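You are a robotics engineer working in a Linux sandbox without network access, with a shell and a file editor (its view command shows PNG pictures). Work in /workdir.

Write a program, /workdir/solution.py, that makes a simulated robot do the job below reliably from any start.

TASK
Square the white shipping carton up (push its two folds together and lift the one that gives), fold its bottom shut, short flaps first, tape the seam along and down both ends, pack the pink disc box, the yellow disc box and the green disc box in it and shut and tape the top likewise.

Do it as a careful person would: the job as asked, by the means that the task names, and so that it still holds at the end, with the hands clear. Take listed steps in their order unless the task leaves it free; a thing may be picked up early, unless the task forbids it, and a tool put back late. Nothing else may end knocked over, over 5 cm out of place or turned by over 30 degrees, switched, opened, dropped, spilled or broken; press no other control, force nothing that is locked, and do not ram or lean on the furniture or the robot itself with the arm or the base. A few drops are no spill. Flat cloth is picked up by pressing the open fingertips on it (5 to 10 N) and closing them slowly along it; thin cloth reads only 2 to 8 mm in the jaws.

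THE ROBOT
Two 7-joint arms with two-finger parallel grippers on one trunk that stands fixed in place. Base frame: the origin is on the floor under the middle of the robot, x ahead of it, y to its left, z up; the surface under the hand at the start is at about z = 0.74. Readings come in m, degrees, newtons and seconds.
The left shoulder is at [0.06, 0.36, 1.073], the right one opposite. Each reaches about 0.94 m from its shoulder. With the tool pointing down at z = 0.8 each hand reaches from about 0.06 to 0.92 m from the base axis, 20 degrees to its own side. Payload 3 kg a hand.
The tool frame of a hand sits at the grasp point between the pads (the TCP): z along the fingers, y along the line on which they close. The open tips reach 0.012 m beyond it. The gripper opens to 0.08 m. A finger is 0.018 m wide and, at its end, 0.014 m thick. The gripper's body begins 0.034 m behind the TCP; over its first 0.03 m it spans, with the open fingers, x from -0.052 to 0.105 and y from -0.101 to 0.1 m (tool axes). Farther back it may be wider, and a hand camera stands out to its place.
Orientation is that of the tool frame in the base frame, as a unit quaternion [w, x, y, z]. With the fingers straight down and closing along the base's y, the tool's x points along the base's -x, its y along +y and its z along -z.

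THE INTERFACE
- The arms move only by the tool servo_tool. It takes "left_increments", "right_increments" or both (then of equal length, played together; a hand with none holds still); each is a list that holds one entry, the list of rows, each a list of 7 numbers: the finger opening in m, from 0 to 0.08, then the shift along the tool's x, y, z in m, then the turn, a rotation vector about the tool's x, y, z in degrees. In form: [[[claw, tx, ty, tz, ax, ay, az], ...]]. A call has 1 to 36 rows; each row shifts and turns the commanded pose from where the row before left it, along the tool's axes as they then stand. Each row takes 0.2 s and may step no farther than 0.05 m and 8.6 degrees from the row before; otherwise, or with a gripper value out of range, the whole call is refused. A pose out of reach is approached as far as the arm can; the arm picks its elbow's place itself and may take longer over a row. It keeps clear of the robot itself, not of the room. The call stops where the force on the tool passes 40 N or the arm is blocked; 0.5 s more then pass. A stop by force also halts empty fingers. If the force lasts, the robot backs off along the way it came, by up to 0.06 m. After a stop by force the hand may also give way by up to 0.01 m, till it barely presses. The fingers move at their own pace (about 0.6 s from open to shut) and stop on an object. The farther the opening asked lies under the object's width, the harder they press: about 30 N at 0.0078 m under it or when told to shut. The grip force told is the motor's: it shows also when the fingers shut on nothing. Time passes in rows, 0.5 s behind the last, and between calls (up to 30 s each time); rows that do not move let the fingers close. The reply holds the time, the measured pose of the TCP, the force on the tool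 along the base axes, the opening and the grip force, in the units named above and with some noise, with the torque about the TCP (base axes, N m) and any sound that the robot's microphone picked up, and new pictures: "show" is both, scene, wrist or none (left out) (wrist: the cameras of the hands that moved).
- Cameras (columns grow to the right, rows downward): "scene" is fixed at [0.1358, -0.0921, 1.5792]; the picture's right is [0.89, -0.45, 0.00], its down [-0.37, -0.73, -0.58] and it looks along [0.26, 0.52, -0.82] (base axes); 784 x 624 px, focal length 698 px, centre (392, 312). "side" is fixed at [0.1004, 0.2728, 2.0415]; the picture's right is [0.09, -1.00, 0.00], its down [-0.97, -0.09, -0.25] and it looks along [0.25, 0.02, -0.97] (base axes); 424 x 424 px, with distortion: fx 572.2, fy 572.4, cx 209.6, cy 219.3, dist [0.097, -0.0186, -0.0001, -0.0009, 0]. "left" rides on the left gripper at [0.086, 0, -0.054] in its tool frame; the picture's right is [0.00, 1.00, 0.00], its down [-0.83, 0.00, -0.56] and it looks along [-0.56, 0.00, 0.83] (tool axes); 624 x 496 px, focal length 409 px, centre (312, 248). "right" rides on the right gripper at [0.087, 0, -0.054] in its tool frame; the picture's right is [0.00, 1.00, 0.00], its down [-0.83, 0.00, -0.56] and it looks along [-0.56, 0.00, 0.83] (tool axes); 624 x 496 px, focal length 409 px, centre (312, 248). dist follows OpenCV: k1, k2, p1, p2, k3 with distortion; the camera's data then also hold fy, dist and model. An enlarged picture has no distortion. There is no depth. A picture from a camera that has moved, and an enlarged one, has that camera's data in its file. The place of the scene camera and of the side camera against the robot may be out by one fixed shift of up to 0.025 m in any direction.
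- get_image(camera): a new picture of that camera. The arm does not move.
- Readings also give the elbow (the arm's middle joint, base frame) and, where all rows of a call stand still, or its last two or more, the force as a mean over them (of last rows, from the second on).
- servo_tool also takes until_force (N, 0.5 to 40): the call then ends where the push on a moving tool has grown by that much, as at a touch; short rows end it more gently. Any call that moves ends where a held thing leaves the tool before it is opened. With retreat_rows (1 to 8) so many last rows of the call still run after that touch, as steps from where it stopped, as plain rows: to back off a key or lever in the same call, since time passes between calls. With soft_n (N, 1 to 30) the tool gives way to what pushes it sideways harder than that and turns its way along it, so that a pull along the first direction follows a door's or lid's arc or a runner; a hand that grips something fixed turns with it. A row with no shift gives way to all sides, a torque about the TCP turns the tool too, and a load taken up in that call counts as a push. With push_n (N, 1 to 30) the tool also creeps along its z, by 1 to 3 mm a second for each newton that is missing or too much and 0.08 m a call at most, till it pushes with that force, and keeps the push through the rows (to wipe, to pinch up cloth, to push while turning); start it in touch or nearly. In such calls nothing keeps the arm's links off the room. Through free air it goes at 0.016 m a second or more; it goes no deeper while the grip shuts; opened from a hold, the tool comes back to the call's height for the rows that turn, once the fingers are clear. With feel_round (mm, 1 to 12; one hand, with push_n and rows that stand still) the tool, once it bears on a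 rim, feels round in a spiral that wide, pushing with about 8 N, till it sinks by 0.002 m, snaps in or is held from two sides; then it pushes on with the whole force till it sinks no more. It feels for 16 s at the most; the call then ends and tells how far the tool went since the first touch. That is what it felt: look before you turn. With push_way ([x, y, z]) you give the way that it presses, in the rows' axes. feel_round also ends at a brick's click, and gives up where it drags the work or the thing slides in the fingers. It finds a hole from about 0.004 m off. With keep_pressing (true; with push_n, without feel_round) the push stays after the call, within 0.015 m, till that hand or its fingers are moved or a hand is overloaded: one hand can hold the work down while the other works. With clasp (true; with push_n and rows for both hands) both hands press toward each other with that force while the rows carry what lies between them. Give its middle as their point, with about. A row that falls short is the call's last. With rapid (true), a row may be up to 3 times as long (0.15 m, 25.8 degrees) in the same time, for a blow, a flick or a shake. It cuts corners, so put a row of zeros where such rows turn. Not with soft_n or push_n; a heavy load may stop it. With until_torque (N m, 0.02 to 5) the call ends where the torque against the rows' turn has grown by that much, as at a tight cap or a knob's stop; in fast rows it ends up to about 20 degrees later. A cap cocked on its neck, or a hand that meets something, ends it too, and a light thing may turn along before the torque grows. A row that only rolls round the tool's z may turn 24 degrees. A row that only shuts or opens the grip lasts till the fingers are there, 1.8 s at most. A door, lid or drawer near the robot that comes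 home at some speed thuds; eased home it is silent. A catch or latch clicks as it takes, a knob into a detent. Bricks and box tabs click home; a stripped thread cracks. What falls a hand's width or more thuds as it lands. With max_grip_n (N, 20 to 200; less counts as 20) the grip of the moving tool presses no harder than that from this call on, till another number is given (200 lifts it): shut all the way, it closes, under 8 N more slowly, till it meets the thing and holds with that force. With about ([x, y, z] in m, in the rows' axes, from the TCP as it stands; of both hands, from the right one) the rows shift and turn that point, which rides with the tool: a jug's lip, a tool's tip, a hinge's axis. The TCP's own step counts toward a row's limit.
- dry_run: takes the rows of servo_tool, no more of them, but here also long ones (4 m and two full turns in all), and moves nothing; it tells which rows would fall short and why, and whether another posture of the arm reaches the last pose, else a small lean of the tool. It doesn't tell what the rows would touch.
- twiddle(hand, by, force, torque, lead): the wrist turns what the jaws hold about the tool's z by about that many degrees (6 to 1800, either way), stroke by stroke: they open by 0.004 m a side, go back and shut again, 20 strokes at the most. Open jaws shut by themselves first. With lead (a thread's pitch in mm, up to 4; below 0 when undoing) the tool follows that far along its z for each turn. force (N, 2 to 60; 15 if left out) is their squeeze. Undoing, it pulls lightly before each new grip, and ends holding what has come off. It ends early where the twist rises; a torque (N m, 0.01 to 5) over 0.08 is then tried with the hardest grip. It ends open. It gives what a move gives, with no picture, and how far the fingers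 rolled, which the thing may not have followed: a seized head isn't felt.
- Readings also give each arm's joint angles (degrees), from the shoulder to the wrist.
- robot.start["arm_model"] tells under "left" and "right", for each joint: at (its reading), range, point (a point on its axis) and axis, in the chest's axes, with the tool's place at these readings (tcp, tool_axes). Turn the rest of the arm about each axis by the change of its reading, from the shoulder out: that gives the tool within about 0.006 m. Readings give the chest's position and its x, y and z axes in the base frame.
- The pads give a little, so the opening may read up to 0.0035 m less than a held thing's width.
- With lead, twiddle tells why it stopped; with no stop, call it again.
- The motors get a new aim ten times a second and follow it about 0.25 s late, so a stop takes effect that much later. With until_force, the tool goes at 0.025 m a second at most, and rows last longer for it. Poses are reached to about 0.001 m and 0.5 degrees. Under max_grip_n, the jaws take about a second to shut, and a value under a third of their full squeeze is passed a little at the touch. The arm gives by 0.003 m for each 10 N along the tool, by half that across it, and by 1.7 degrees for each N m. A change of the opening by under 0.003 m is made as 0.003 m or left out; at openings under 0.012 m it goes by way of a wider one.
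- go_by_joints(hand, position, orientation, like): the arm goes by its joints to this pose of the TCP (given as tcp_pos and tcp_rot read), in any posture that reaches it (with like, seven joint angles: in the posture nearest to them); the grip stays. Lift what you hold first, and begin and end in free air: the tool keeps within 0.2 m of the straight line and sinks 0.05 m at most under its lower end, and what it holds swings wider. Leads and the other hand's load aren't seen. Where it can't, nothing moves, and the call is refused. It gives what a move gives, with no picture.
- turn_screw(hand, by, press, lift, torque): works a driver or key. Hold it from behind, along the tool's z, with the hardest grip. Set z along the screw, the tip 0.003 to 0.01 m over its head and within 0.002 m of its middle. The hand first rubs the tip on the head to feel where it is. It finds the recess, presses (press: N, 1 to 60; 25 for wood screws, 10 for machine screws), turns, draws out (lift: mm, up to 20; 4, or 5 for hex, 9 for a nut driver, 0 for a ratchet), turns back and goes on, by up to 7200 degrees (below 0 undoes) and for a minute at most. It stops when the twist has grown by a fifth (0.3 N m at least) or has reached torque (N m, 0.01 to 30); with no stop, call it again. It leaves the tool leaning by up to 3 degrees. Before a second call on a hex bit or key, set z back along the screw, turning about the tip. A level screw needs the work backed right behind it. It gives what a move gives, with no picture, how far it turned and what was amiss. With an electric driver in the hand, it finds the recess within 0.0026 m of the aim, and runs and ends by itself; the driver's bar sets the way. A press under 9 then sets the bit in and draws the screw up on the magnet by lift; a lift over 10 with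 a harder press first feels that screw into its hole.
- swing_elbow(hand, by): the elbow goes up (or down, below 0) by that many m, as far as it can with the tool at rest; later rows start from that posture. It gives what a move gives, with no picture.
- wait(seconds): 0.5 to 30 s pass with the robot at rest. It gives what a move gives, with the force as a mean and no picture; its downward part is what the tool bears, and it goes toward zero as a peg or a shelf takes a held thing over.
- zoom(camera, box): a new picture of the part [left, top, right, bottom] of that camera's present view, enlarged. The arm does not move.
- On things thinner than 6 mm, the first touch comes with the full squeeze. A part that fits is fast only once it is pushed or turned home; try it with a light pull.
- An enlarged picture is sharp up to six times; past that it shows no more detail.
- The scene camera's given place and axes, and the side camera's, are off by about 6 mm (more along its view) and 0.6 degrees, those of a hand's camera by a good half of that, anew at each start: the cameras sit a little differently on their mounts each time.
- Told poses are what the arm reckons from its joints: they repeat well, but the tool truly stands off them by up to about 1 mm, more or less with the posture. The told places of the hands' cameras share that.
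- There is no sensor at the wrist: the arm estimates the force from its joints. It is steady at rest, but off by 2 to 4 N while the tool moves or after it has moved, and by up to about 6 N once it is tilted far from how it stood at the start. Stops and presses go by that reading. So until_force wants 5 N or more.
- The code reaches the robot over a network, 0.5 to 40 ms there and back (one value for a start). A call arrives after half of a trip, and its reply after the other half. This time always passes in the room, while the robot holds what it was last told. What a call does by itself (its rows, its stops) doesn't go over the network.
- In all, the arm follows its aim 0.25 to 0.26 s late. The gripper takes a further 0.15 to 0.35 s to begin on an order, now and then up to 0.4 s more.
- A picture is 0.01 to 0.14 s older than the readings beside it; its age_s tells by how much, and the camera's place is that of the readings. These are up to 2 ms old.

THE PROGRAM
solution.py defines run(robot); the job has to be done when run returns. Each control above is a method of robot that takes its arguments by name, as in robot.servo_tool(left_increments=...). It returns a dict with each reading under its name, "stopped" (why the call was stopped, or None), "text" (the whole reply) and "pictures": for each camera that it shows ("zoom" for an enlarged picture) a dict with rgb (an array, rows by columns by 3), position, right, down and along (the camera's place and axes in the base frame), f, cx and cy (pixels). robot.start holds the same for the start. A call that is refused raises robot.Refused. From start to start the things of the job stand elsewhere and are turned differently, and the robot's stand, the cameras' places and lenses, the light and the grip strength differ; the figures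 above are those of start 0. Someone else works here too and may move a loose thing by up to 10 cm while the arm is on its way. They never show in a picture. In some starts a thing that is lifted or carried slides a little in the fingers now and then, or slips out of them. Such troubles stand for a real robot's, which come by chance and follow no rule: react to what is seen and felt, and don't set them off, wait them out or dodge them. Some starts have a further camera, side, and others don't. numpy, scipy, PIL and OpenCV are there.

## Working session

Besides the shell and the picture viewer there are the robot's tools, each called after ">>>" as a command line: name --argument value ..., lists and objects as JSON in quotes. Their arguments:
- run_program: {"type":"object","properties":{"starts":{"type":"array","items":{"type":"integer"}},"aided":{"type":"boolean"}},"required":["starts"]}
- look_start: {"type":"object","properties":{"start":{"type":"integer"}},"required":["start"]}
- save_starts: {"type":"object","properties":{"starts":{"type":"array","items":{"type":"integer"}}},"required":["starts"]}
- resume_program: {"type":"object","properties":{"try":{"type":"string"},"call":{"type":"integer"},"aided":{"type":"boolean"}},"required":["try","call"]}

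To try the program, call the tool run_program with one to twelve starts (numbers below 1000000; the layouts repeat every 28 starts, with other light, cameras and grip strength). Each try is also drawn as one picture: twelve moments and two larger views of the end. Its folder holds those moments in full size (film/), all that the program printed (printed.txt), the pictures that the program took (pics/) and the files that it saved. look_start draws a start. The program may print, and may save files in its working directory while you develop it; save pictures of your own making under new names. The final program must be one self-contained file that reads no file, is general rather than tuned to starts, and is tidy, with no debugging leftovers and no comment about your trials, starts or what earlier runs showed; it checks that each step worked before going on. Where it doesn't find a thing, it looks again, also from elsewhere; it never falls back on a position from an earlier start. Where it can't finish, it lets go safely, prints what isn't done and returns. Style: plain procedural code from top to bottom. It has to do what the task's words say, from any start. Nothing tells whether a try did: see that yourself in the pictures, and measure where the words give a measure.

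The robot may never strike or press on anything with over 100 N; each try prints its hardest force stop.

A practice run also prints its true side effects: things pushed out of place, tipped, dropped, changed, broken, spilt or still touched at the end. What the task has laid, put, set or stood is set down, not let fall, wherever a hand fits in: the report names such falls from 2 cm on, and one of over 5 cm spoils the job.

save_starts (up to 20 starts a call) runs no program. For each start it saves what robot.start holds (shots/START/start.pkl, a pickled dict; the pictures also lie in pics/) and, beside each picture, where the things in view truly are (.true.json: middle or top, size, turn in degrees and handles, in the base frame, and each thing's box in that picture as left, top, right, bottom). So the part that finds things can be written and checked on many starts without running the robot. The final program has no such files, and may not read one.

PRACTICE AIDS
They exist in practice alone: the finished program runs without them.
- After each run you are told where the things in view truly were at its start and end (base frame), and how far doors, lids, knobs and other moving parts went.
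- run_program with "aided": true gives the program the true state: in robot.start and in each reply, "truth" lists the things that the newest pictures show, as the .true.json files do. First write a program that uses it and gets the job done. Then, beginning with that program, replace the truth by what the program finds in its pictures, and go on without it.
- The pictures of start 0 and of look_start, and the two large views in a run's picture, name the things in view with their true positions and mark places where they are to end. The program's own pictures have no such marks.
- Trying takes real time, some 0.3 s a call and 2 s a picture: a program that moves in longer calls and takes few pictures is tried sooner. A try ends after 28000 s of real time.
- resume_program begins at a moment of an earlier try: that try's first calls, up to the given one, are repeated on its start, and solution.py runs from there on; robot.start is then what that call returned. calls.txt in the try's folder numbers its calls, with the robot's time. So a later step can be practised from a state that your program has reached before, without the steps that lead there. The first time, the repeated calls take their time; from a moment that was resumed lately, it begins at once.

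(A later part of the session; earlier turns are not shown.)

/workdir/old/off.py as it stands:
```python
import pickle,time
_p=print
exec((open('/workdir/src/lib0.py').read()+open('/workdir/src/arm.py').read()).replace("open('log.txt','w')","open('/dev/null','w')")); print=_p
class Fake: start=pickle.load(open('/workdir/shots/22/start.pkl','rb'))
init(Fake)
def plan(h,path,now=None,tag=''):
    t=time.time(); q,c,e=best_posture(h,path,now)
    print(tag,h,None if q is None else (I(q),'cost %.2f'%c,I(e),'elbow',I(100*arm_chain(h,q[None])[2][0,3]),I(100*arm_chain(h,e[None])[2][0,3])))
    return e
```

```bash
cd /workdir; cat src/core.py
```

```text
import re

import cv2
import numpy as np
from scipy.optimize import least_squares
from scipy.spatial.transform import Rotation

X, Y, Z = np.eye(3)
HANDS = ('left', 'right')
SIDE = {'left': 1, 'right': -1}
TABLE = 0.74
TIP = np.array([0, 0, 0.012])
EYE = np.array([0.0865, 0, -0.054])
S = {}


class Snag(Exception):
    """A step did not work out."""


# ---------------------------------------------------------------- geometry

def sin(degrees):
    return np.sin(np.radians(degrees))


def cos(degrees):
    return np.cos(np.radians(degrees))


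def unit(v):
    return np.array(v, float) / np.linalg.norm(v)


def rot(axis, degrees):
    return Rotation.from_rotvec(unit(axis) * np.radians(degrees)).as_matrix()


def heading(degrees):
    return np.array([cos(degrees), sin(degrees), 0])


def azimuth(v):
    return np.degrees(np.arctan2(v[1], v[0]))


def wrap(degrees, period=360):
    return (degrees + period / 2) % period - period / 2


def turn_between(R0, R1):
    return Rotation.from_matrix(R0.T @ R1).as_rotvec(degrees=True)


def frame(z, x):
    """Axes with this z, and x as near to the given one as can be."""
    z = unit(z)
    x = unit(x - z * (x @ z))
    return np.column_stack([x, np.cross(z, x), z])


def leaning(way, degrees):
    """The direction that leans from straight down toward a level way."""
    return way * sin(degrees) - Z * cos(degrees)


def tip_at(point, R, opening, tip=TIP):
    """The hand pose that puts a point of the fingers (tool axes) at a place."""
    return point - R @ np.array(tip), R, opening


def raised(pose, by):
    return (pose[0] + by * Z,) + tuple(pose[1:])


def between(start, path, step, turn):
    """The poses at even steps from start through each pose of the path, as a list per leg."""
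    legs = []
    for end in path:
        by = turn_between(start[1], end[1])
        count = int(np.ceil(max(np.linalg.norm(end[0] - start[0]) / step, np.linalg.norm(by) / turn, 1e-6) - 1e-9))
        legs.append((start, end, by, max(count, 1)))
        start = end
    return legs


def along(leg, share):
    start, end, by, _ = leg
    return start[0] + (end[0] - start[0]) * share, start[1] @ Rotation.from_rotvec(by * share, degrees=True).as_matrix()


# ---------------------------------------------------------------- moving the hands

def measured(hand):
    w, x, y, z = S['reply'][hand + '_tcp_rot']
    return np.array(S['reply'][hand + '_tcp_pos']), Rotation.from_quat([x, y, z, w]).as_matrix()


def force(hand):
    return np.array(S['reply'][hand + '_ft_force'])


def jaws(hand):
    return S['reply'][hand + '_gripper_width']


def joints(hand):
    return np.array(S['reply'][hand + '_joint angles'], float)


def take_reply(reply):
    S['reply'] = reply
    for line in re.findall(r'heard: (.*)', reply['text']):
        S['heard'] += re.findall(r'[a-z]+', line)
    return reply


def sync(hand):
    S[hand] = measured(hand) + (S[hand][2],)


def servo(left=None, right=None, step=0.04, turn=8, hold=0, **options):
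    """Leads the hands through their poses (place, axes, opening), leg by leg together. Tells why it stopped."""
    paths = {h: p if isinstance(p, list) else [p] for h, p in zip(HANDS, (left, right)) if p is not None}
    count = max(len(p) for p in paths.values())
    legs = {h: between(S[h], p + p[-1:] * (count - len(p)), step, turn) for h, p in paths.items()}
    poses = {h: [S[h]] for h in paths}
    for k in range(count):
        rows = max(legs[h][k][3] for h in paths)
        for h in paths:
            poses[h] += [along(legs[h][k], (i + 1) / rows) + (legs[h][k][1][2],) for i in range(rows)]
    for h in paths:
        poses[h] += poses[h][-1:] * hold
    for first in range(0, len(poses[h]) - 1, 36):
        rows = {}
        for h in paths:
            part = poses[h][first:first + 37]
            rows[h + '_increments'] = [[[float(v) for v in (b[2], *(a[1].T @ (b[0] - a[0])), *turn_between(a[1], b[1]))]
                                        for a, b in zip(part, part[1:])]]
            S[h] = part[-1]
        reply = take_reply(S['robot'].servo_tool(**rows, **options))
        trace(paths)
        if reply['stopped'] or 'commanded pose' in reply['text'] or 'push_n' in options:
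            for h in paths:
                sync(h)
        if reply['stopped']:
            return reply['stopped']
    return None


def work(left=None, right=None, **options):
    """A move that may touch things, and must get to its end."""
    stopped = servo(left, right, **options)
    if stopped:
        raise Snag('a move was stopped: ' + stopped)


def move(left=None, right=None, **options):
    """A move through free air; what it misses its end by is made good."""
    work(left, right, **options)
    for hand, path in zip(HANDS, (left, right)):
        for attempt in range(3):
            aim, (place, axes) = S[hand], measured(hand)
            if path is None or np.linalg.norm(aim[0] - place) < 0.002 and np.linalg.norm(turn_between(aim[1], axes)) < 0.8:
                break
            if attempt == 2:
                if np.linalg.norm(aim[0] - place) > 0.01:
                    sync(hand)
                    raise Snag('the %s hand does not reach its place' % hand)
            else:
                sync(hand)
                work(**{hand: aim}, step=0.02, turn=4, hold=1)


def shifted(hand, by):
    return (S[hand][0] + by,) + S[hand][1:]


def set_jaws(hand, opening):
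    work(**{hand: S[hand][:2] + (opening,)}, hold=3)
    return jaws(hand)


def pause(seconds):
    take_reply(S['robot'].wait(seconds=seconds))


# ---------------------------------------------------------------- choosing the arms' postures

BALL_RADII = np.array([.075, .075, .065, .065, .065, .065, .05, .05, .05, .06, .055, .055, .055, .038, .038, .038, .028, .02])
HAND_BALLS = 13
TOOL_BALLS = np.array([[0, 0, -.245], [0, 0, -.2], [0, 0, -.15], [0, -.068, -.07], [0, 0, -.07], [0, .068, -.07],
                       [.093, 0, -.068], [0, 0, -.005]])


def arm_chain(hand, Q):
    """Tool places, tool axes, joint points and joint axes for a batch of joint readings."""
    model = S['arms'][hand]
    R, t, points, axes = np.tile(np.eye(3), (len(Q), 1, 1)), np.tile(S['chest'], (len(Q), 1)), [], []
    for i in range(7):
        axis, point = unit(model['axis'][i]), np.array(model['point'][i])
        points.append(R @ point + t)
        axes.append(R @ axis)
        Ri = Rotation.from_rotvec((Q[:, i:i + 1] - model['at'][i]) * axis, degrees=True).as_matrix()
        t, R = t + np.einsum('nij,nj->ni', R, point - Ri @ point), R @ Ri
    return R @ np.array(model['tcp']) + t, R @ np.array(model['tool_axes']).T, np.stack(points, 1), np.stack(axes, 1)


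def arm_balls(hand, Q):
    """The middles of the balls that cover the arm, from the upper arm to the fingers."""
    p, R, points, axes = arm_chain(hand, Q)
    shoulder, upper, elbow, wrist = (points[:, i] for i in (1, 2, 3, 4))
    balls = [(shoulder + upper) / 2, upper, elbow + 0.05 * axes[:, 3], elbow - 0.05 * axes[:, 3]]
    forearm = SIDE[hand] * axes[:, 4]
    balls += [wrist + back * forearm for back in (0.3, 0.2)]
    balls += [wrist + back * forearm - 0.085 * axes[:, 5] for back in (0.13, 0.06, 0)] + [wrist]
    return np.concatenate([np.stack(balls, 1), p[:, None] + TOOL_BALLS @ R.transpose(0, 2, 1)], 1)


def arm_solve(hand, Q, place, axes, rounds):
    """Moves each posture to the pose by the least joint motion, as the servo does."""
    for left in range(rounds, -1, -1):
        p, R, points, joint_axes = arm_chain(hand, Q)
        miss = np.hstack([place - p, 0.3 * Rotation.from_matrix(axes @ R.transpose(0, 2, 1)).as_rotvec()])
        if not left:
            return Q, np.linalg.norm(miss, axis=1)
        J = np.concatenate([np.cross(joint_axes, p[:, None] - points), 0.3 * joint_axes], 2)
        dq = (J @ np.linalg.solve(J.transpose(0, 2, 1) @ J + 1e-4 * np.eye(6), miss[..., None]))[..., 0]
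        Q = Q + np.degrees(dq / np.maximum(1, np.abs(dq).max(1, keepdims=True) / 0.4))


def shortfall(room, wanted):
    return np.clip(1 - room / wanted, 0, None) ** 2


def posture_cost(hand, Q, other):
    """Grows near the joints' ends, the room's wall, the things on the table and the other arm's balls."""
    low, high = np.array(S['arms'][hand]['range']).T
    low[3] = 25
    margin = np.minimum(Q - low, high - Q)
    cost = shortfall(margin, 25).sum(1) + 20 * (margin.min(1) < 2) + 0.5 * (Q[:, 2] / 90) ** 2
    balls = arm_balls(hand, Q)
    normal, distance = S['wall']
    cost += 6 * shortfall((distance - balls @ normal - BALL_RADII).min(1), 0.05)
    cost += 3 * shortfall((balls[..., 2] - BALL_RADII)[:, :HAND_BALLS].min(1) - TABLE - 0.08, 0.05)
    cost += 0.3 * shortfall(balls[:, 2:4, 2].mean(1) - 1.0, 0.3)
    gaps = np.linalg.norm(balls[:, :, None] - other, axis=3) - BALL_RADII[:, None] - BALL_RADII
    gaps[..., HAND_BALLS:, HAND_BALLS:] = 1
    return cost + 4 * shortfall(gaps.min((1, 2)), 0.06)


def follow(hand, Q, path, other):
    """The worst cost of each posture as the servo leads it along the path, and the postures at the path's poses.
    The other arm's balls are given for each pose, or once if it stands still."""
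    other = np.broadcast_to(other, (len(path),) + other.shape[1:])
    worst, track = posture_cost(hand, Q, other[0]), [Q]
    for k, leg in enumerate(between(path[0], path[1:], 0.04, 10)):
        for i in range(leg[3]):
            share, before = (i + 1) / leg[3], Q
            Q, miss = arm_solve(hand, Q, *along(leg, share), 3)
            jump = np.clip(np.abs(Q - before).max(1) / 22 - 1, 0, None)
            cost = posture_cost(hand, Q, other[k] * (1 - share) + other[k + 1] * share)
            worst = np.maximum(worst, cost + 1000 * miss * (miss > 0.001) + 3 * jump)
        track.append(Q)
    return worst, np.stack(track, 1)


def postures(hand, pose):
    """A spread of the postures that reach a pose."""
    low, high = np.array(S['arms'][hand]['range']).T
    spread = (-60, -30, 0, 30, 60)
    Q = np.array([joints(hand)] + [[a, 25, b, 120, c, 55, 0] for a in spread for b in spread for c in (-110, -40, 40, 110)])
    twist = Rotation.from_matrix(arm_chain(hand, Q)[1].transpose(0, 2, 1) @ pose[1]).as_quat()
    Q[:, 6] -= SIDE[hand] * np.degrees(2 * np.arctan2(twist[:, 2], twist[:, 3]))
    Q, miss = arm_solve(hand, Q, pose[0], pose[1], 20)
    Q = wrap(Q - (low + high) / 2) + (low + high) / 2
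    Q = Q[(miss < 0.001) & (Q > low).all(1) & (Q < high).all(1)]
    return Q[np.unique(np.round(Q / 8), axis=0, return_index=True)[1]]


def other_arm(hand):
    other = HANDS[hand == 'left']
    return arm_balls(other, joints(other)[None])


def plan(hand, path, other):
    """The ways to get over the path's first pose, the best first: (rank, postures along the path, whether by the joints)."""
    path = [above(path[0])] + path
    now, standing, Q = joints(hand)[None], other_arm(hand), postures(hand, path[0])
    at_rest = posture_cost(hand, now, standing[0])[0]
    way, track = follow(hand, now, [S[hand], path[0]], standing)
    start, ways = measured(hand)[0], np.zeros(len(Q))
    for share in np.linspace(0.1, 0.9, 7) if len(Q) else ():
        midway = now + (Q - now) * share
        place = arm_chain(hand, midway)[0]
        stray = np.linalg.norm(place - start - (path[0][0] - start) * share, axis=1)
        sunk = min(start[2], path[0][0][2]) - place[:, 2]
        ways = np.maximum(ways, posture_cost(hand, midway, standing[0]) + 2 * (stray > 0.18) + 2 * (sunk > 0.045))
    effort = np.append(0.25 + 0.07 * (np.abs(Q - now)[:, :6].sum(1) / 90) ** 2, 0)
    cost, tracks = follow(hand, np.vstack([Q, track[:, -1]]), path, other)
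    rank = cost + effort + 0.7 * np.clip(np.append(ways, way) - np.maximum(cost, at_rest), 0, None)
    return [(rank[k], tracks[k], k < len(Q)) for k in np.argsort(rank) if rank[k] < 15]


def clear_height(axes):
    """How high the tool must be, turned this way, for the whole hand to pass over all that stands on the table."""
    return S['tallest'] + 0.07 - ((TOOL_BALLS @ axes.T)[:, 2] - BALL_RADII[-len(TOOL_BALLS):]).min()


def above(pose):
    return raised(pose, max(0, clear_height(pose[1]) - pose[0][2]))


def rise(*hands):
    low = {h: above(S[h]) for h in hands if above(S[h])[0][2] > S[h][0][2] + 0.005}
    if low:
        work(**low)


def travel(hand, pose, ways):
    """Takes the first of these ways that the robot will go. Gives the postures planned from there on."""
    x, y, z, w = Rotation.from_matrix(pose[1]).as_quat()
    for rank, track, by_joints in ways[:6]:
        if by_joints:
            try:
                reply = take_reply(S['robot'].go_by_joints(hand=hand, position=pose[0].tolist(), like=track[0].tolist(),
                                                           orientation=[float(v) for v in (w, x, y, z)]))
            except S['robot'].Refused:
                continue
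            sync(hand)
            if reply['stopped']:
                raise Snag('a move was stopped: ' + reply['stopped'])
        move(**{hand: pose})
        trace_plan(hand, rank, by_joints, track)
        return track
    raise Snag('the %s arm has no posture for the next move' % hand)


def reach(hand, path):
    """Takes the hand over the path's first pose, in a posture that suits the whole path."""
    rise(hand)
    travel(hand, above(path[0]), plan(hand, path, other_arm(hand)))


def reach_both(*choices):
    """Likewise for both hands and two paths that are gone in step. Of several such pairs it takes the easiest, and tells which."""
    rise(*HANDS)
    found = []
    for k, (left, right) in enumerate(choices):
        leaving = np.vstack([other_arm('left')] + [other_arm('left') - 5 * Y] * len(left))
        for way in plan('left', left, leaving)[:4]:
            found += [(way[0] + second[0], k, way) for second in plan('right', right, arm_balls('left', way[1]))[:1]]
    if not found:
        raise Snag('the arms have no postures for the next move')
    found.sort(key=lambda entry: entry[0])
    best = found[0][1]
    left, right = choices[best]
    track = travel('left', above(left[0]), [way for _, k, way in found if k == best])
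    travel('right', above(right[0]), plan('right', right, arm_balls('left', track)))
    return best


def looking(target, way, slope, distance):
    """The hand pose whose camera sees the target along a level way, so many degrees downward."""
    axes = frame(leaning(way, 56 - slope), -way)
    return target - distance * leaning(way, 90 - slope) - axes @ EYE, axes, 0.08


def park(*hands):
    """Each hand goes to its own side, from where it looks at the work."""
    rise(*hands)
    for hand in hands:
        way = rot(Z, -55 * SIDE[hand]) @ S['ahead']
        reach(hand, [looking(S['place'] + 0.14 * Z, way, 54, 0.46)])


def begin(robot):
    S.update(robot=robot, heard=[], arms=robot.start['arm_model'], chest=np.array(robot.start['chest position']))
    S.update(wall=(Y, 0.54), tallest=1.01, ahead=X, place=np.array([0.55, 0.12, TABLE]))
    take_reply(robot.start)
    for hand in HANDS:
        S[hand] = measured(hand) + (min(jaws(hand), 0.08),)
```

```bash
cd /workdir; cat src/job.py
```

```text
# ---------------------------------------------------------------- squaring the carton up and turning it over

LENGTH, WIDTH, FLAP = 0.1015, 0.0715, 0.07


def smooth(keys, steps):
    """The rows of keys, with so many put between them that no column changes by more than its step."""
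    keys, rows = np.array(keys, float), []
    for a, b in zip(keys, keys[1:]):
        count = max(1, int(np.ceil((np.abs(b - a) / steps).max())))
        rows += [a + (b - a) * (i + 1) / count for i in range(count)]
    return [keys[0]] + rows


def fold_poses(apex, across, opened, lean, squeeze, shift):
    """Both hands on the folds, the sleeve opened and its front wall leaning by so many degrees on the edge that stays down."""
    apex = apex - shift * across
    left = apex - (0.2 * cos(lean) - squeeze / 2) * across + (0.2 * sin(lean) + 0.004) * Z
    right = apex + (0.14 * cos(opened - lean) - squeeze / 2) * across + (0.14 * sin(opened - lean) + 0.003) * Z
    return (tip_at(left, frame(leaning(across, max(0, opened - lean - 22)), across), 0.04, (0.009, 0, 0.0085)),
            tip_at(right, frame(leaning(-across, max(0, lean - 48)), across), 0.04, (-0.009, 0, 0.005)))


def square_up(middle, across):
    """Pushes the folds together and lifts them, well past square, as the card springs back. Leaves it on a short wall."""
    apex, steps = middle + 0.03 * across, (4, 3, 0.0033, 0.01)
    up = smooth([(2, 0, -0.02, 0), (2, 0, 0.02, 0), (6, 0, 0.026, 0), (12, 0, 0.022, 0), (20, 0, 0.016, 0), (45, 25, 0.01, 0),
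                 (90, 53, 0.004, 0.02), (128, 68, 0.003, 0.04)], steps)
    down = smooth([(128, 68, 0.003, 0.04), (105, 72, 0.002, 0.1), (85, 72, 0, 0.12), (72, 70, -0.004, 0.12)], steps)
    (left_up, right_up), (left_down, right_down) = (zip(*(fold_poses(apex, across, *key) for key in keys)) for keys in (up, down))
    wide = [raised(pose, 0.012) for pose in fold_poses(apex, across, 2, 0, -0.024, 0)]
    reach_both(([wide[0], *left_up[::5]], [wide[1], *right_up[::5]]))
    move(*wide, step=0.02)
    work(left_up[0], right_up[0], step=0.004)
    work(list(left_up), list(right_up), hold=2)
    pause(30)
    pause(15)
    work(list(left_down), list(right_down))
    work(shifted('left', 0.03 * Z - 0.03 * across), shifted('right', 0.03 * Z + 0.02 * across), step=0.006)
    park('right', 'left')


def stand_up(middle, mouth, skew, place, ahead, reach_down):
    """Pinches a long flap of the lying carton and stands the carton up at the place, with this end on top."""
    right = np.cross(Z, mouth)
    up = rot(-mouth, -skew) @ Z
    lying = np.column_stack([mouth, np.cross(up, mouth), up])
    pinch = middle + 0.0715 * right + 0.062 * up + (0.05 + FLAP - 0.018) * mouth
    grip = frame(-mouth * cos(25) - up * sin(25), up)
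    standing = np.column_stack([Z, np.cross(ahead, Z), ahead])
    turn = turn_between(lying, standing)

    def carried(share, height):
        R = lying @ Rotation.from_rotvec(turn * share, degrees=True).as_matrix() @ lying.T
        centre = middle + (place - middle) * share
        centre[2] = TABLE + height
        return centre + R @ (pinch - middle), R @ grip, 0.0

    path = [carried(0, 0.135)] + [carried(s, h) for s, h in ((0.2, 0.17), (0.4, 0.18), (0.6, 0.18), (0.8, 0.17), (1, 0.15))]
    path.append(carried(1, reach_down))
    before = pinch + 0.05 * mouth, grip, 0.06
    reach('right', [before, (pinch, grip, 0.06)] + path)
    move(right=before)
    work(right=(pinch, grip, 0.06), step=0.01)
    set_jaws('right', 0.0)
    work(right=path, step=0.008, turn=4, hold=2)
    set_jaws('right', 0.04)
    work(right=shifted('right', 0.05 * Z), step=0.01)
    park('right')


# ---------------------------------------------------------------- folding the flaps

def short_flap_pose(rim, inward, angle):
    """Shut fingers behind a short flap that is folded so far. The hand is turned so that its camera misses the long flap."""
    aside = np.cross(inward, Z)
    axes = rot(aside, 15 + 15 * np.clip(angle / 90, 0, 1)) @ frame(-Z, aside * cos(24) - inward * sin(24))
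    flap, behind = sin(angle) * inward + cos(angle) * Z, sin(angle) * Z - cos(angle) * inward
    return tip_at(rim - LENGTH * inward - 0.0035 * Z + 0.05 * flap + 0.016 * behind + 0.01 * aside, axes, 0.0, (0, 0, 0.003))


def fold_short_flaps(rim, ahead, deepest):
    """Folds both at once, so that the carton stays where it is, and holds them past level till the creases have set."""
    far, near = ([short_flap_pose(rim, inward, angle) for angle in range(-20, deepest + 1, 5)] for inward in (-ahead, ahead))
    left, right = (near, far) if reach_both((far[::5], near[::5]), (near[::5], far[::5])) else (far, near)
    move(left[0], right[0], step=0.02)
    work(left, right)
    note('shorts','left','right'); snap('shorts','side')
    pause(20)
    work(left[:8:-1], right[:8:-1])
    park('right', 'left')


LONG_FLAP_WAY = [(-0.03, 0.069), (0.002, 0.069), (0.014, 0.061), (0.026, 0.05), (0.038, 0.035), (0.046, 0.022), (0.048, 0.0085)]
SPREAD_FLAP_WAY = [(-0.09, 0.032), (-0.055, 0.032), (-0.035, 0.048), (-0.016, 0.062)]


def long_flap_pose(rim, inward, reach_in, height):
    return tip_at(rim + (reach_in - WIDTH) * inward + height * Z, frame(leaning(inward, 45), -inward), 0.08)


def fold_long_flaps(rim, ahead, spread):
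    """The left hand keeps the short flaps down till the right long flap lies on them, and then folds the left one."""
    left = np.cross(Z, ahead)
    keeping = tip_at(rim + 0.038 * left - 0.006 * Z, frame(-Z, left), 0.08)
    way = (SPREAD_FLAP_WAY if spread else LONG_FLAP_WAY[:1]) + LONG_FLAP_WAY[1:]
    lefts, rights = ([long_flap_pose(rim, inward, *at) for at in way] for inward in (-left, left))
    crossing = [raised(keeping, 0.1), long_flap_pose(rim, -left, way[0][0], 0.11)]
    reach_both(([keeping] * 2 + crossing + [lefts[0], lefts[-1]], rights[:1] + rights[-1:] * 5))
    move(raised(keeping, 0.056), rights[0], step=0.02)
    work(left=keeping, step=0.006, hold=2)
    note('keep','left'); snap('keep','side')
    work(right=rights, step=0.005)
    note('A','left','right'); snap('A','side')
    work(left=crossing + lefts[:1], step=0.02)
    work(left=lefts, step=0.005)
    work(raised(lefts[-1], -0.0035), raised(rights[-1], -0.0035), hold=2)
    note('B','left','right'); snap('B','side')
    pause(20)
    work(lefts[:-7:-1], rights[:-7:-1], step=0.01)
    work(shifted('left', 0.02 * (left + Z)), shifted('right', 0.02 * (Z - left)), step=0.01)
    park('right', 'left')


# ---------------------------------------------------------------- taping

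ROLLER = np.array([0.141, -0.0505, 0.0])
GRIP = np.array([-0.035, -0.0185, 0.002]), frame(leaning(X, 12), -X)


def hand_on_gun(middle, axes, opening=0.0):
    return middle + axes @ GRIP[0], axes @ GRIP[1], opening


def rolling(rim, travel, way, height, lean):
    """The hand pose that puts the roller's axle so far along the seam and over it, with the gun leaning on by so many degrees."""
    side = np.cross(Z, travel)
    axes = rot(side, lean) @ np.column_stack([-Z, -travel, side])
    return hand_on_gun(rim + way * travel + height * Z - axes @ ROLLER, axes)


def holding_path(top, ahead):
    """The left hand presses astride the seam at its near end, and later, out of the gun's way, beside the tape."""
    left = np.cross(Z, ahead)
    near = tip_at(top - 0.075 * ahead - 0.004 * Z, frame(-Z, -ahead), 0.045)
    side = tip_at(top + 0.03 * ahead + 0.052 * left - 0.004 * Z, frame(leaning(-left, 40), left), 0.05, (0.009, 0, 0.012))
    return [near, raised(near, 0.06), (near[0] + 0.08 * Z + 0.17 * left + 0.02 * ahead, near[1], 0.05),
            (side[0] + 0.08 * Z + 0.08 * left,) + side[1:], raised(side, 0.02), side]


FAR_WALL, NEAR_WALL, DOWN = -0.1095, 0.1115, -0.06


def seam_lean(way):
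    """The gun leans back a little while the left hand is ahead of it, and then on, to get down the near end."""
    return np.interp(way, (-0.1, 0, 0.1), (-8, -18, 36))


def roll_through(top, travel, *keys):
    S['heard'] = []
    work(right=[rolling(top, travel, *key) for key in keys], step=0.004, turn=3, hold=3)
    if not 0.018 < jaws('right') < 0.026:
        raise Snag('the tape gun does not sit in the hand')
    print('   %s' % I(np.array(keys[-1]) * [1e3, 1e3, 1]), 'F', I(force('right')), 'g %.1f' % (jaws('right') * 1000), S['heard'])


def bear_on_wall(top, travel, way, height, lean):
    """Brings the roller in toward an end wall till it bears on it. Gives how far along the seam it then is."""
    inward = -np.sign(way)
    roll_through(top, travel, (way, height, lean))
    free = force('right')
    for _ in range(16):
        way += 0.0015 * inward
        roll_through(top, travel, (way, height, lean))
        if (free - force('right')) @ travel * inward > 3.2:
            return way
    raise Snag('the roller does not meet the wall')


def run_tape(top, ahead, holding):
    """Up the far end, along the seam and down the near end, where tipping the gun back cuts the tape."""
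    travel = -ahead
    move(right=[rolling(top, travel, -0.13, 0.03, -8), rolling(top, travel, -0.126, DOWN, -8)], step=0.01)
    free = force('right')[2]
    top = top + (bear_on_wall(top, travel, -0.122, DOWN, -8) - FAR_WALL) * travel
    roll_through(top, travel, (FAR_WALL, -0.003, -8))
    roll_through(top, travel, *[(-0.1 + (FAR_WALL + 0.1) * cos(b), 0.0125 * sin(b) - 0.003, -8) for b in (30, 60, 90)])
    height = 0.0095
    for way in (-0.085, -0.06, -0.03, 0, 0.03, 0.06, 0.1):
        roll_through(top, travel, (way, height, seam_lean(way)))
        height += np.clip(0.0002 * (force('right')[2] - free - 8), -0.001, 0.002)
        if way == 0:
            work(left=holding[1:5], step=0.02)
            work(left=holding[5], step=0.004, hold=2)
    roll_through(top, travel, (0.108, height - 0.001, 40), (0.116, 0.006, 45), (0.124, 0.003, 50))
    way = bear_on_wall(top, travel, 0.124, -0.008, 56)
    roll_through(top, travel, (way - 0.001, -0.012, 56), (way - 0.001, DOWN, 56))
    for lean in range(48, 19, -4):
        roll_through(top, travel, (way, DOWN, lean))
        if 'snap' in S['heard']:
            break
    else:
        raise Snag('the tape is not cut')
    work(right=[rolling(top, travel, 0.14, DOWN + 0.008, lean), rolling(top, travel, 0.15, 0.06, lean)], step=0.012)


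def tape_seam(top, ahead, gun, home):
    travel, right = -ahead, np.cross(ahead, Z)
    holding = holding_path(top, ahead)
    grasp = hand_on_gun(*gun, 0.07)
    lifted = raised(hand_on_gun(*gun), 0.27)
    beside = rolling(top + 0.15 * right, travel, -0.13, 0.03, -8)
    way = [rolling(top, travel, *key) for key in [(-0.13, -0.05, -8), (-0.1, 0.01, -8)] + [(0, 0.01, -18)] * 6
           + [(0.1, 0.01, 36), (0.12, -0.01, 56), (0.115, DOWN, 56), (0.115, DOWN, 30)]]
    reach_both((holding[:1] * 5 + holding + holding[-1:] * 4, [grasp, lifted, beside] + way))
    move(left=raised(holding[0], 0.06))
    work(left=holding[0], step=0.005, hold=2)
    move(right=raised(grasp, 0.05))
    move(right=grasp, step=0.01)
    if not 0.019 < set_jaws('right', 0.0) < 0.025:
        raise Snag('the tape gun is not in the hand')
    work(right=raised(S['right'], 0.02), step=0.005)
    work(right=lifted, step=0.012)
    move(right=beside, step=0.02, turn=4)
    run_tape(top, ahead, holding)
    work(left=raised(holding[-1], 0.06), step=0.01)
    work(right=rolling(top + 0.2 * right, travel, 0.1, 0.06, 30), step=0.02, turn=4)
    down = hand_on_gun(*home)
    move(right=raised(down, 0.25), step=0.02, turn=4)
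    note('over', 'right', q=True)
    move(right=raised(down, 0.015), step=0.012)
    servo(right=raised(down, -0.004), step=0.003, until_force=6)
    note('down', 'right')
    set_jaws('right', 0.07)
    work(right=shifted('right', 0.06 * Z), step=0.01)
    park('right', 'left')


# ---------------------------------------------------------------- turning it over and packing

def clasp_pose(middle, axes, inward, press):
    """The edge of the lower pad on a long wall, as only the pads grip card; the upper finger is over the shut end.
    The axes are the carton's: ahead, left and up while it stands."""
    wrist = axes @ [-cos(50), 0, sin(50)]
    R = frame(inward * cos(33) - wrist * sin(33), np.cross(wrist, axes[:, 1]))
    point = middle + axes @ [-0.015, 0, 0.022] + (press - WIDTH - 0.0015) * inward
    return tip_at(point, R, 0.08, (0, -0.04 * np.sign(R[:, 1] @ wrist), 0.012))


def tip_over(rim, ahead, place):
    """Takes the carton between both hands and lays it on its far end, with its mouth toward the robot. Gives its middle."""
    left, standing = np.cross(Z, ahead), rim - 0.05 * Z

    def clasped(tilt, lift, press):
        middle = standing + (place - standing) * tilt / 90
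        middle[2] = TABLE + (0.05 + FLAP) * cos(tilt) + (LENGTH + 0.0015) * sin(tilt) + lift
        return [clasp_pose(middle, rot(left, tilt) @ np.column_stack([ahead, left, Z]), way, press) for way in (-left, left)]

    def carry(press):
        keys = [(tilt, 0.006) for tilt in range(0, 91, 10)] + [(90, -0.001)]
        return [list(path) for path in zip(*(clasped(tilt, lift, press) for tilt, lift in keys))]

    reach_both([[first] + path[::3] for first, path in zip(clasped(0, 0, -0.025), carry(0))])
    move(*clasped(0, 0, -0.025), step=0.02)
    work(*clasped(0, 0, -0.008), step=0.008, hold=3)
    free = force('left') - force('right')
    for press in np.arange(0.002, 0.012, 0.0015):
        work(*clasped(0, 0, press), step=0.004, hold=3)
        note('press %.4f' % press, 'left', 'right')
        if (force('left') - force('right') - free) @ left > 22:
            break
    else:
        raise Snag('the carton is not between the hands')
    for k in range(0, 12, 3):
        work(*[p[k:k + 3] for p in carry(press)], step=0.006, turn=3, hold=2)
        note('carry', 'left', 'right'); snap('carry', 'side')
    work(*clasped(90, 0, -0.025), step=0.006)
    park('right', 'left')
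    return place + (LENGTH + 0.0015) * Z


SPREAD_WAY = [(-0.017, 0.052), (0, 0.051), (0.02, 0.045), (0.035, 0.031), (0.045, 0.01), (0.045, -0.014)]
BOX_HEIGHT, FLOOR = 0.076, 0.0062
BOX_SLOTS = [(1, 0.029), (1, -0.029), (-1, 0)]


def spread_long_flaps(rim, ahead):
    """Bends both long flaps outward, so that the hand can go down to the rim between them."""
    left = np.cross(Z, ahead)
    paths = [[tip_at(rim + (WIDTH + out) * way + height * Z, frame(leaning(-way, 15), way), 0.0) for out, height in SPREAD_WAY]
             for way in (left, -left)]
    reach_both([path[::5] for path in paths])
    move(*(raised(path[0], 0.03) for path in paths), step=0.02)
    work(*paths, step=0.006, hold=10)
    note('spread', 'left', 'right'); snap('spread')
    work(*([path[k] for k in (4, 3)] + [raised(path[3], 0.06)] for path in paths), step=0.01)
    park('right', 'left')


def pack_box(middle, along_box, rim, ahead, slot):
    """Takes a box by its faces, a little off its middle, and stands it in the carton with the hand's camera inside the flaps."""
    end, aside = slot
    axes = frame(-Z, -end * ahead)
    inside = rim + 0.036 * end * ahead + aside * np.cross(Z, ahead)
    inside[2] = TABLE + FLOOR + BOX_HEIGHT - 0.005
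    put = inside, axes, 0.0
    choices = []
    for way in (along_box, -along_box):
        grasp = np.array([*(middle + 0.012 * way)[:2], TABLE + BOX_HEIGHT - 0.005]), frame(-Z, way), 0.056
        path = [grasp, raised(grasp, 0.2), raised(put, 0.2), put]
        choices += [(ways[0][0], ways, grasp) for ways in [plan('left', path, other_arm('left'))] if ways]
    print('   ranks', [round(c[0], 1) for c in choices])
    rank, ways, grasp = min(choices, key=lambda choice: choice[0])
    rise('left')
    travel('left', above(grasp), ways)
    move(left=raised(grasp, 0.04))
    work(left=grasp, step=0.008)
    print('   grip', set_jaws('left', 0.0))
    work(left=raised(S['left'], 0.2), step=0.015)
    move(left=[raised(put, 0.2), raised(put, 0.11)], step=0.02, turn=6, hold=3)
    note('over', 'left', q=True)
    for z in (0.05, 0.03, 0.015, 0.005, 0.0):
        work(left=raised(put, z), step=0.008, hold=3); note('z %.3f' % z, 'left')
    snap('in')
    set_jaws('left', 0.037)
    work(left=raised(S['left'], 0.11), step=0.01)
```

```bash
cd /workdir; cat src/dev.py src/truth.py src/x1.py; cat off.py
```

```text
import pickle, time, builtins
_LOG = open('log.txt', 'w')
def print(*a):
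    _LOG.write(' '.join(str(x) for x in a) + '\n'); _LOG.flush()
def I(v): return ','.join('%d' % round(x) for x in v)
KNOWN = ('time_s', 'left_', 'right_', 'chest', 'left joints allow', 'right joints allow', 'stops so far', 'hardest press', 'force stops')
def trace(hands):
    r = S['reply']; S['calls'] = S.get('calls', 0) + 1
    for l in r['text'].split('\n'):
        if l and not l.startswith(KNOWN) and not (l.startswith('heard') and S.get('quiet')): print('     !! t=%.1f' % r['time_s'], l[:130])
def trace_plan(hand, rank, byj, track):
    off = np.abs(track[0] - joints(hand)).max()
    if S.get('plans', 1) and (rank > 1.5 or off > 10 or S.get('plans') == 2 and rank > 0.6): print('   reach', hand, 'rank %.1f' % rank, 'J' if byj else 's', I(track[0]), '->', I(track[-1]), '| now ' + I(joints(hand)) if off > 10 else '')
def note(tag, *hands, q=False):
    r = S['reply']; s = '[%s] t=%.1f' % (tag, r['time_s'])
    for h in hands:
        s += ' | %s p=%s e=%s F=%s' % (h[0].upper(), I(measured(h)[0] * 1000), I((measured(h)[0] - S[h][0]) * 1000), I(force(h)))
        if S[h][2] < 0.005: s += ' g=%.1f' % (jaws(h) * 1000)
        if q: s += ' q=%s' % I(joints(h))
    print(s)
def save(name, pic):
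    cv2.imwrite(name + '.png', pic['rgb'][:, :, ::-1]); pickle.dump(pic, open(name + '.pkl', 'wb'))
def truth(r):
    T = {}
    for t in r.get('truth') or []:
        n = t['name'].replace('white shipping carton', 'C').strip()
        if n == 'disc box': T.setdefault('boxes', []).append(t)
        else: T[n] = t
    return T
def brief(T):
    s = ''
    for k, t in T.items():
        if k != 'boxes' and 'now' in t and abs(t['now']) > 1.5 and k not in ('C back wall',) and not (k == 'C left wall' and 'C right wall' in T): s += ' %s=%.0f' % (''.join(w[0] for w in k.split()[1:]), t['now'])
    for k in S.get('watch', ('C',)):
        for t in (T.get(k, []) if k == 'boxes' else [T[k]] if k in T else []):
            s += ' | %s %s yaw %d tilt %s' % (k[:3], I(np.array(t.get('centre', t.get('top'))) * 1000), t.get('yaw'), t.get('tilt'))
    return s
def snap(tag='', cam='side', keep=True):
    r = S['robot'].get_image(camera=cam); T = truth(r); S['n'] = S.get('n', 0) + 1
    if keep: save('s%02d_%s' % (S['n'], tag), r['pictures'][cam])
    print('   <%s>' % tag + brief(T))
    return T
def zoomP(cam, P, half, tag):
    c = S.setdefault('cams', {}).get(cam) or S['robot'].get_image(camera=cam)['pictures'][cam]; S['cams'][cam] = c
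    d = np.array(P) - c['position']; u = c['cx'] + c['f'] * (d @ c['right']) / (d @ c['along']); v = c['cy'] + c['f'] * (d @ c['down']) / (d @ c['along'])
    r = S['robot'].zoom(camera=cam, box=[max(0, int(u - half)), max(0, int(v - half)), int(u + half), int(v + half)]); S['n'] = S.get('n', 0) + 1
    save('s%02d_%s' % (S['n'], tag), r['pictures']['zoom'])
def resume(robot, start=22):
    s0 = pickle.load(open('/workdir/shots/%d/start.pkl' % start, 'rb'))
    for k in ('arm_model', 'chest position'): robot.start.setdefault(k, s0[k])
    begin(robot)
    for h in HANDS:
        if robot.start[h + '_finger_force'] > 10: S[h] = S[h][:2] + (0.0,)


def grab(tag, cams=('left', 'right', 'scene')):
    T, pics = {}, {}
    for cam in cams:
        r = S['robot'].get_image(camera=cam); t = truth(r); pics[cam] = r['pictures'][cam]
        boxes = T.get('boxes', [])
        boxes += [b for b in t.get('boxes', []) if not any(np.allclose(b['centre'], c['centre'], atol=0.005) for c in boxes)]
        T.update(t); T['boxes'] = boxes
    S['g'] = S.get('g', 0) + 1
    if not S.get('offline'):
        pickle.dump((pics, T), open('g%02d_%s.pkl' % (S['g'], tag), 'wb'))
        print('   <%s>' % tag + brief(T))
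    return T


def see_standing(tag):
    """rim middle and seam direction"""
    T = grab(tag)
    if not T.get('C'): return S['place'] + 0.17 * Z, S['ahead']
    front = np.array(T['C']['centre'])
    back = np.array(T['C back wall']['centre']) if 'C back wall' in T else np.array([*(2 * np.array(T['C inside']['top']) - front)[:2], front[2]])
    ahead = heading(T['C']['yaw'])
    for n in ('C front bottom flap', 'C front top flap'):
        if n in T: ahead = unit(np.array(T[n]['axis']) * [1, 1, 0])
    return (front + back) / 2 + 0.05 * Z, ahead * np.sign(ahead @ S['ahead'])


def see_gun():
    T = grab('gun', ('right',)).get('red tape gun') or dict(centre=[0.589, -0.186, 0.769], yaw=10)
    return np.array(T['centre']), rot(Z, T['yaw'])
def run(robot):
    resume(robot); S['plans']=2; S['watch']=('C',); S['quiet']=1
    rim,ahead=see_standing('long2'); top=rim+0.0015*Z; t=-ahead
    S['right']=rolling(top,t,-0.122,DOWN,-8); top=top+0.046*np.cross(ahead,Z)
    roll_through(top,t,(-0.122,DOWN,-8))
    for a in (-0.116,-0.112,-0.110,-0.108,-0.106): roll_through(top,t,(a,DOWN,-8))
    for z in (-0.05,-0.04,-0.03,-0.02,-0.01,-0.003): roll_through(top,t,(-0.1065,z,-8))
    for b in (30,60,90): roll_through(top,t,(-0.1-0.0065*cos(b),0.012*sin(b)-0.003,-8))
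    for a in (-0.09,-0.08,-0.06): roll_through(top,t,(a,0.009,seam_lean(a)))
    for k in (-25,-35,-45,-55):
        roll_through(top,t,(-0.06,0.009,k))
        if 'snap' in S['heard']: break
    work(right=[rolling(top,t,-0.06,0.06,k),rolling(top-0.2*Y,t,0,0.06,0)],step=0.02,turn=4)
    zoomP('side',top+0.1*ahead-0.04*Z,50,'on')
"""Kinematic stand-in: python3 off.py [start] runs solution.py without physics."""
import pickle,time,sys,numpy as np
from scipy.spatial.transform import Rotation
_p=print
class Refused(Exception): pass
class Fake:
    Refused=Refused
    def __init__(s,g,start):
        s.g=g; s.start=pickle.load(open('/workdir/shots/%d/start.pkl'%start,'rb')); s.t=0; s.n=0; s.offline=True
        s.q={h:np.array(s.start[h+'_joint angles'],float) for h in g['HANDS']}; s.w={h:0.08 for h in s.q}; s.cmd={}; s.watch=None
    def pose(s,h):
        p,R=s.g['arm_chain'](h,s.q[h][None])[:2]; return p[0],Rotation.from_matrix(R[0]).as_matrix()
    def reply(s,text=''):
        s.n+=1; r=dict(stopped=None,text=text,time_s=s.t,pictures={})
        for h in s.q:
            p,R=s.pose(h); x,y,z,w=Rotation.from_matrix(R).as_quat()
            r.update({h+'_tcp_pos':p.tolist(),h+'_tcp_rot':[w,x,y,z],h+'_ft_force':[0,0,0],h+'_torque':[0,0,0],h+'_gripper_width':s.w[h],h+'_joint angles':s.q[h].tolist(),h+'_finger_force':0})
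        return r
    def servo_tool(s,left_increments=None,right_increments=None,**k):
        inc={h:v[0] for h,v in (('left',left_increments),('right',right_increments)) if v}
        for i in range(len(next(iter(inc.values())))):
            for h in inc:
                r=inc[h][i]; assert np.linalg.norm(r[1:4])<=0.05 and np.linalg.norm(r[4:])<=8.6 and 0<=r[0]<=0.08,r
                p,R=s.cmd.get(h) or s.g['S'].get('cmd0',{}).get(h) or (np.array(s.start[h+'_tcp_pos']),Rotation.from_quat(np.roll(s.start[h+'_tcp_rot'],-1)).as_matrix())
                p=p+R@r[1:4]; R=R@Rotation.from_rotvec(r[4:],degrees=True).as_matrix(); s.cmd[h]=(p,R); s.w[h]=r[0]
                s.q[h]=s.g['arm_solve'](h,s.q[h][None],p,R,4)[0][0]
            s.t+=0.2
            if s.watch: s.watch(s)
        s.t+=0.5
        return s.reply()
    def go_by_joints(s,hand,position,orientation,like):
        s.q[hand]=np.array(like); s.cmd[hand]=s.pose(hand); s.t+=4; return s.reply()
    def wait(s,seconds): s.t+=seconds; return s.reply()
    def get_image(s,camera):
        r=s.reply(); r['pictures']={camera:s.start['pictures'][camera]}; return r
    def zoom(s,camera,box):
        r=s.reply(); r['pictures']={'zoom':s.start['pictures'][camera]}; return r
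def load(start=22,file='/workdir/solution.py',quiet=False):
    g={}; exec(compile(open(file).read().replace("open('log.txt', 'w')","open('/dev/null','w')"),file,'exec'),g)
    g['print']=(lambda *a:None) if quiet else _p; g['save']=lambda *a:None; g['snap']=lambda *a,**k:{}; g['note']=lambda *a,**k:None; g['zoomP']=lambda *a:None
    g['S']['offline']=1
    return g,Fake(g,start)
if __name__=='__main__':
    g,f=load(int(sys.argv[1]) if len(sys.argv)>1 else 22); t=time.time(); g['run'](f); print('ok: %d calls, %.0f s, cpu %.1f'%(f.n,f.t,time.time()-t))
```

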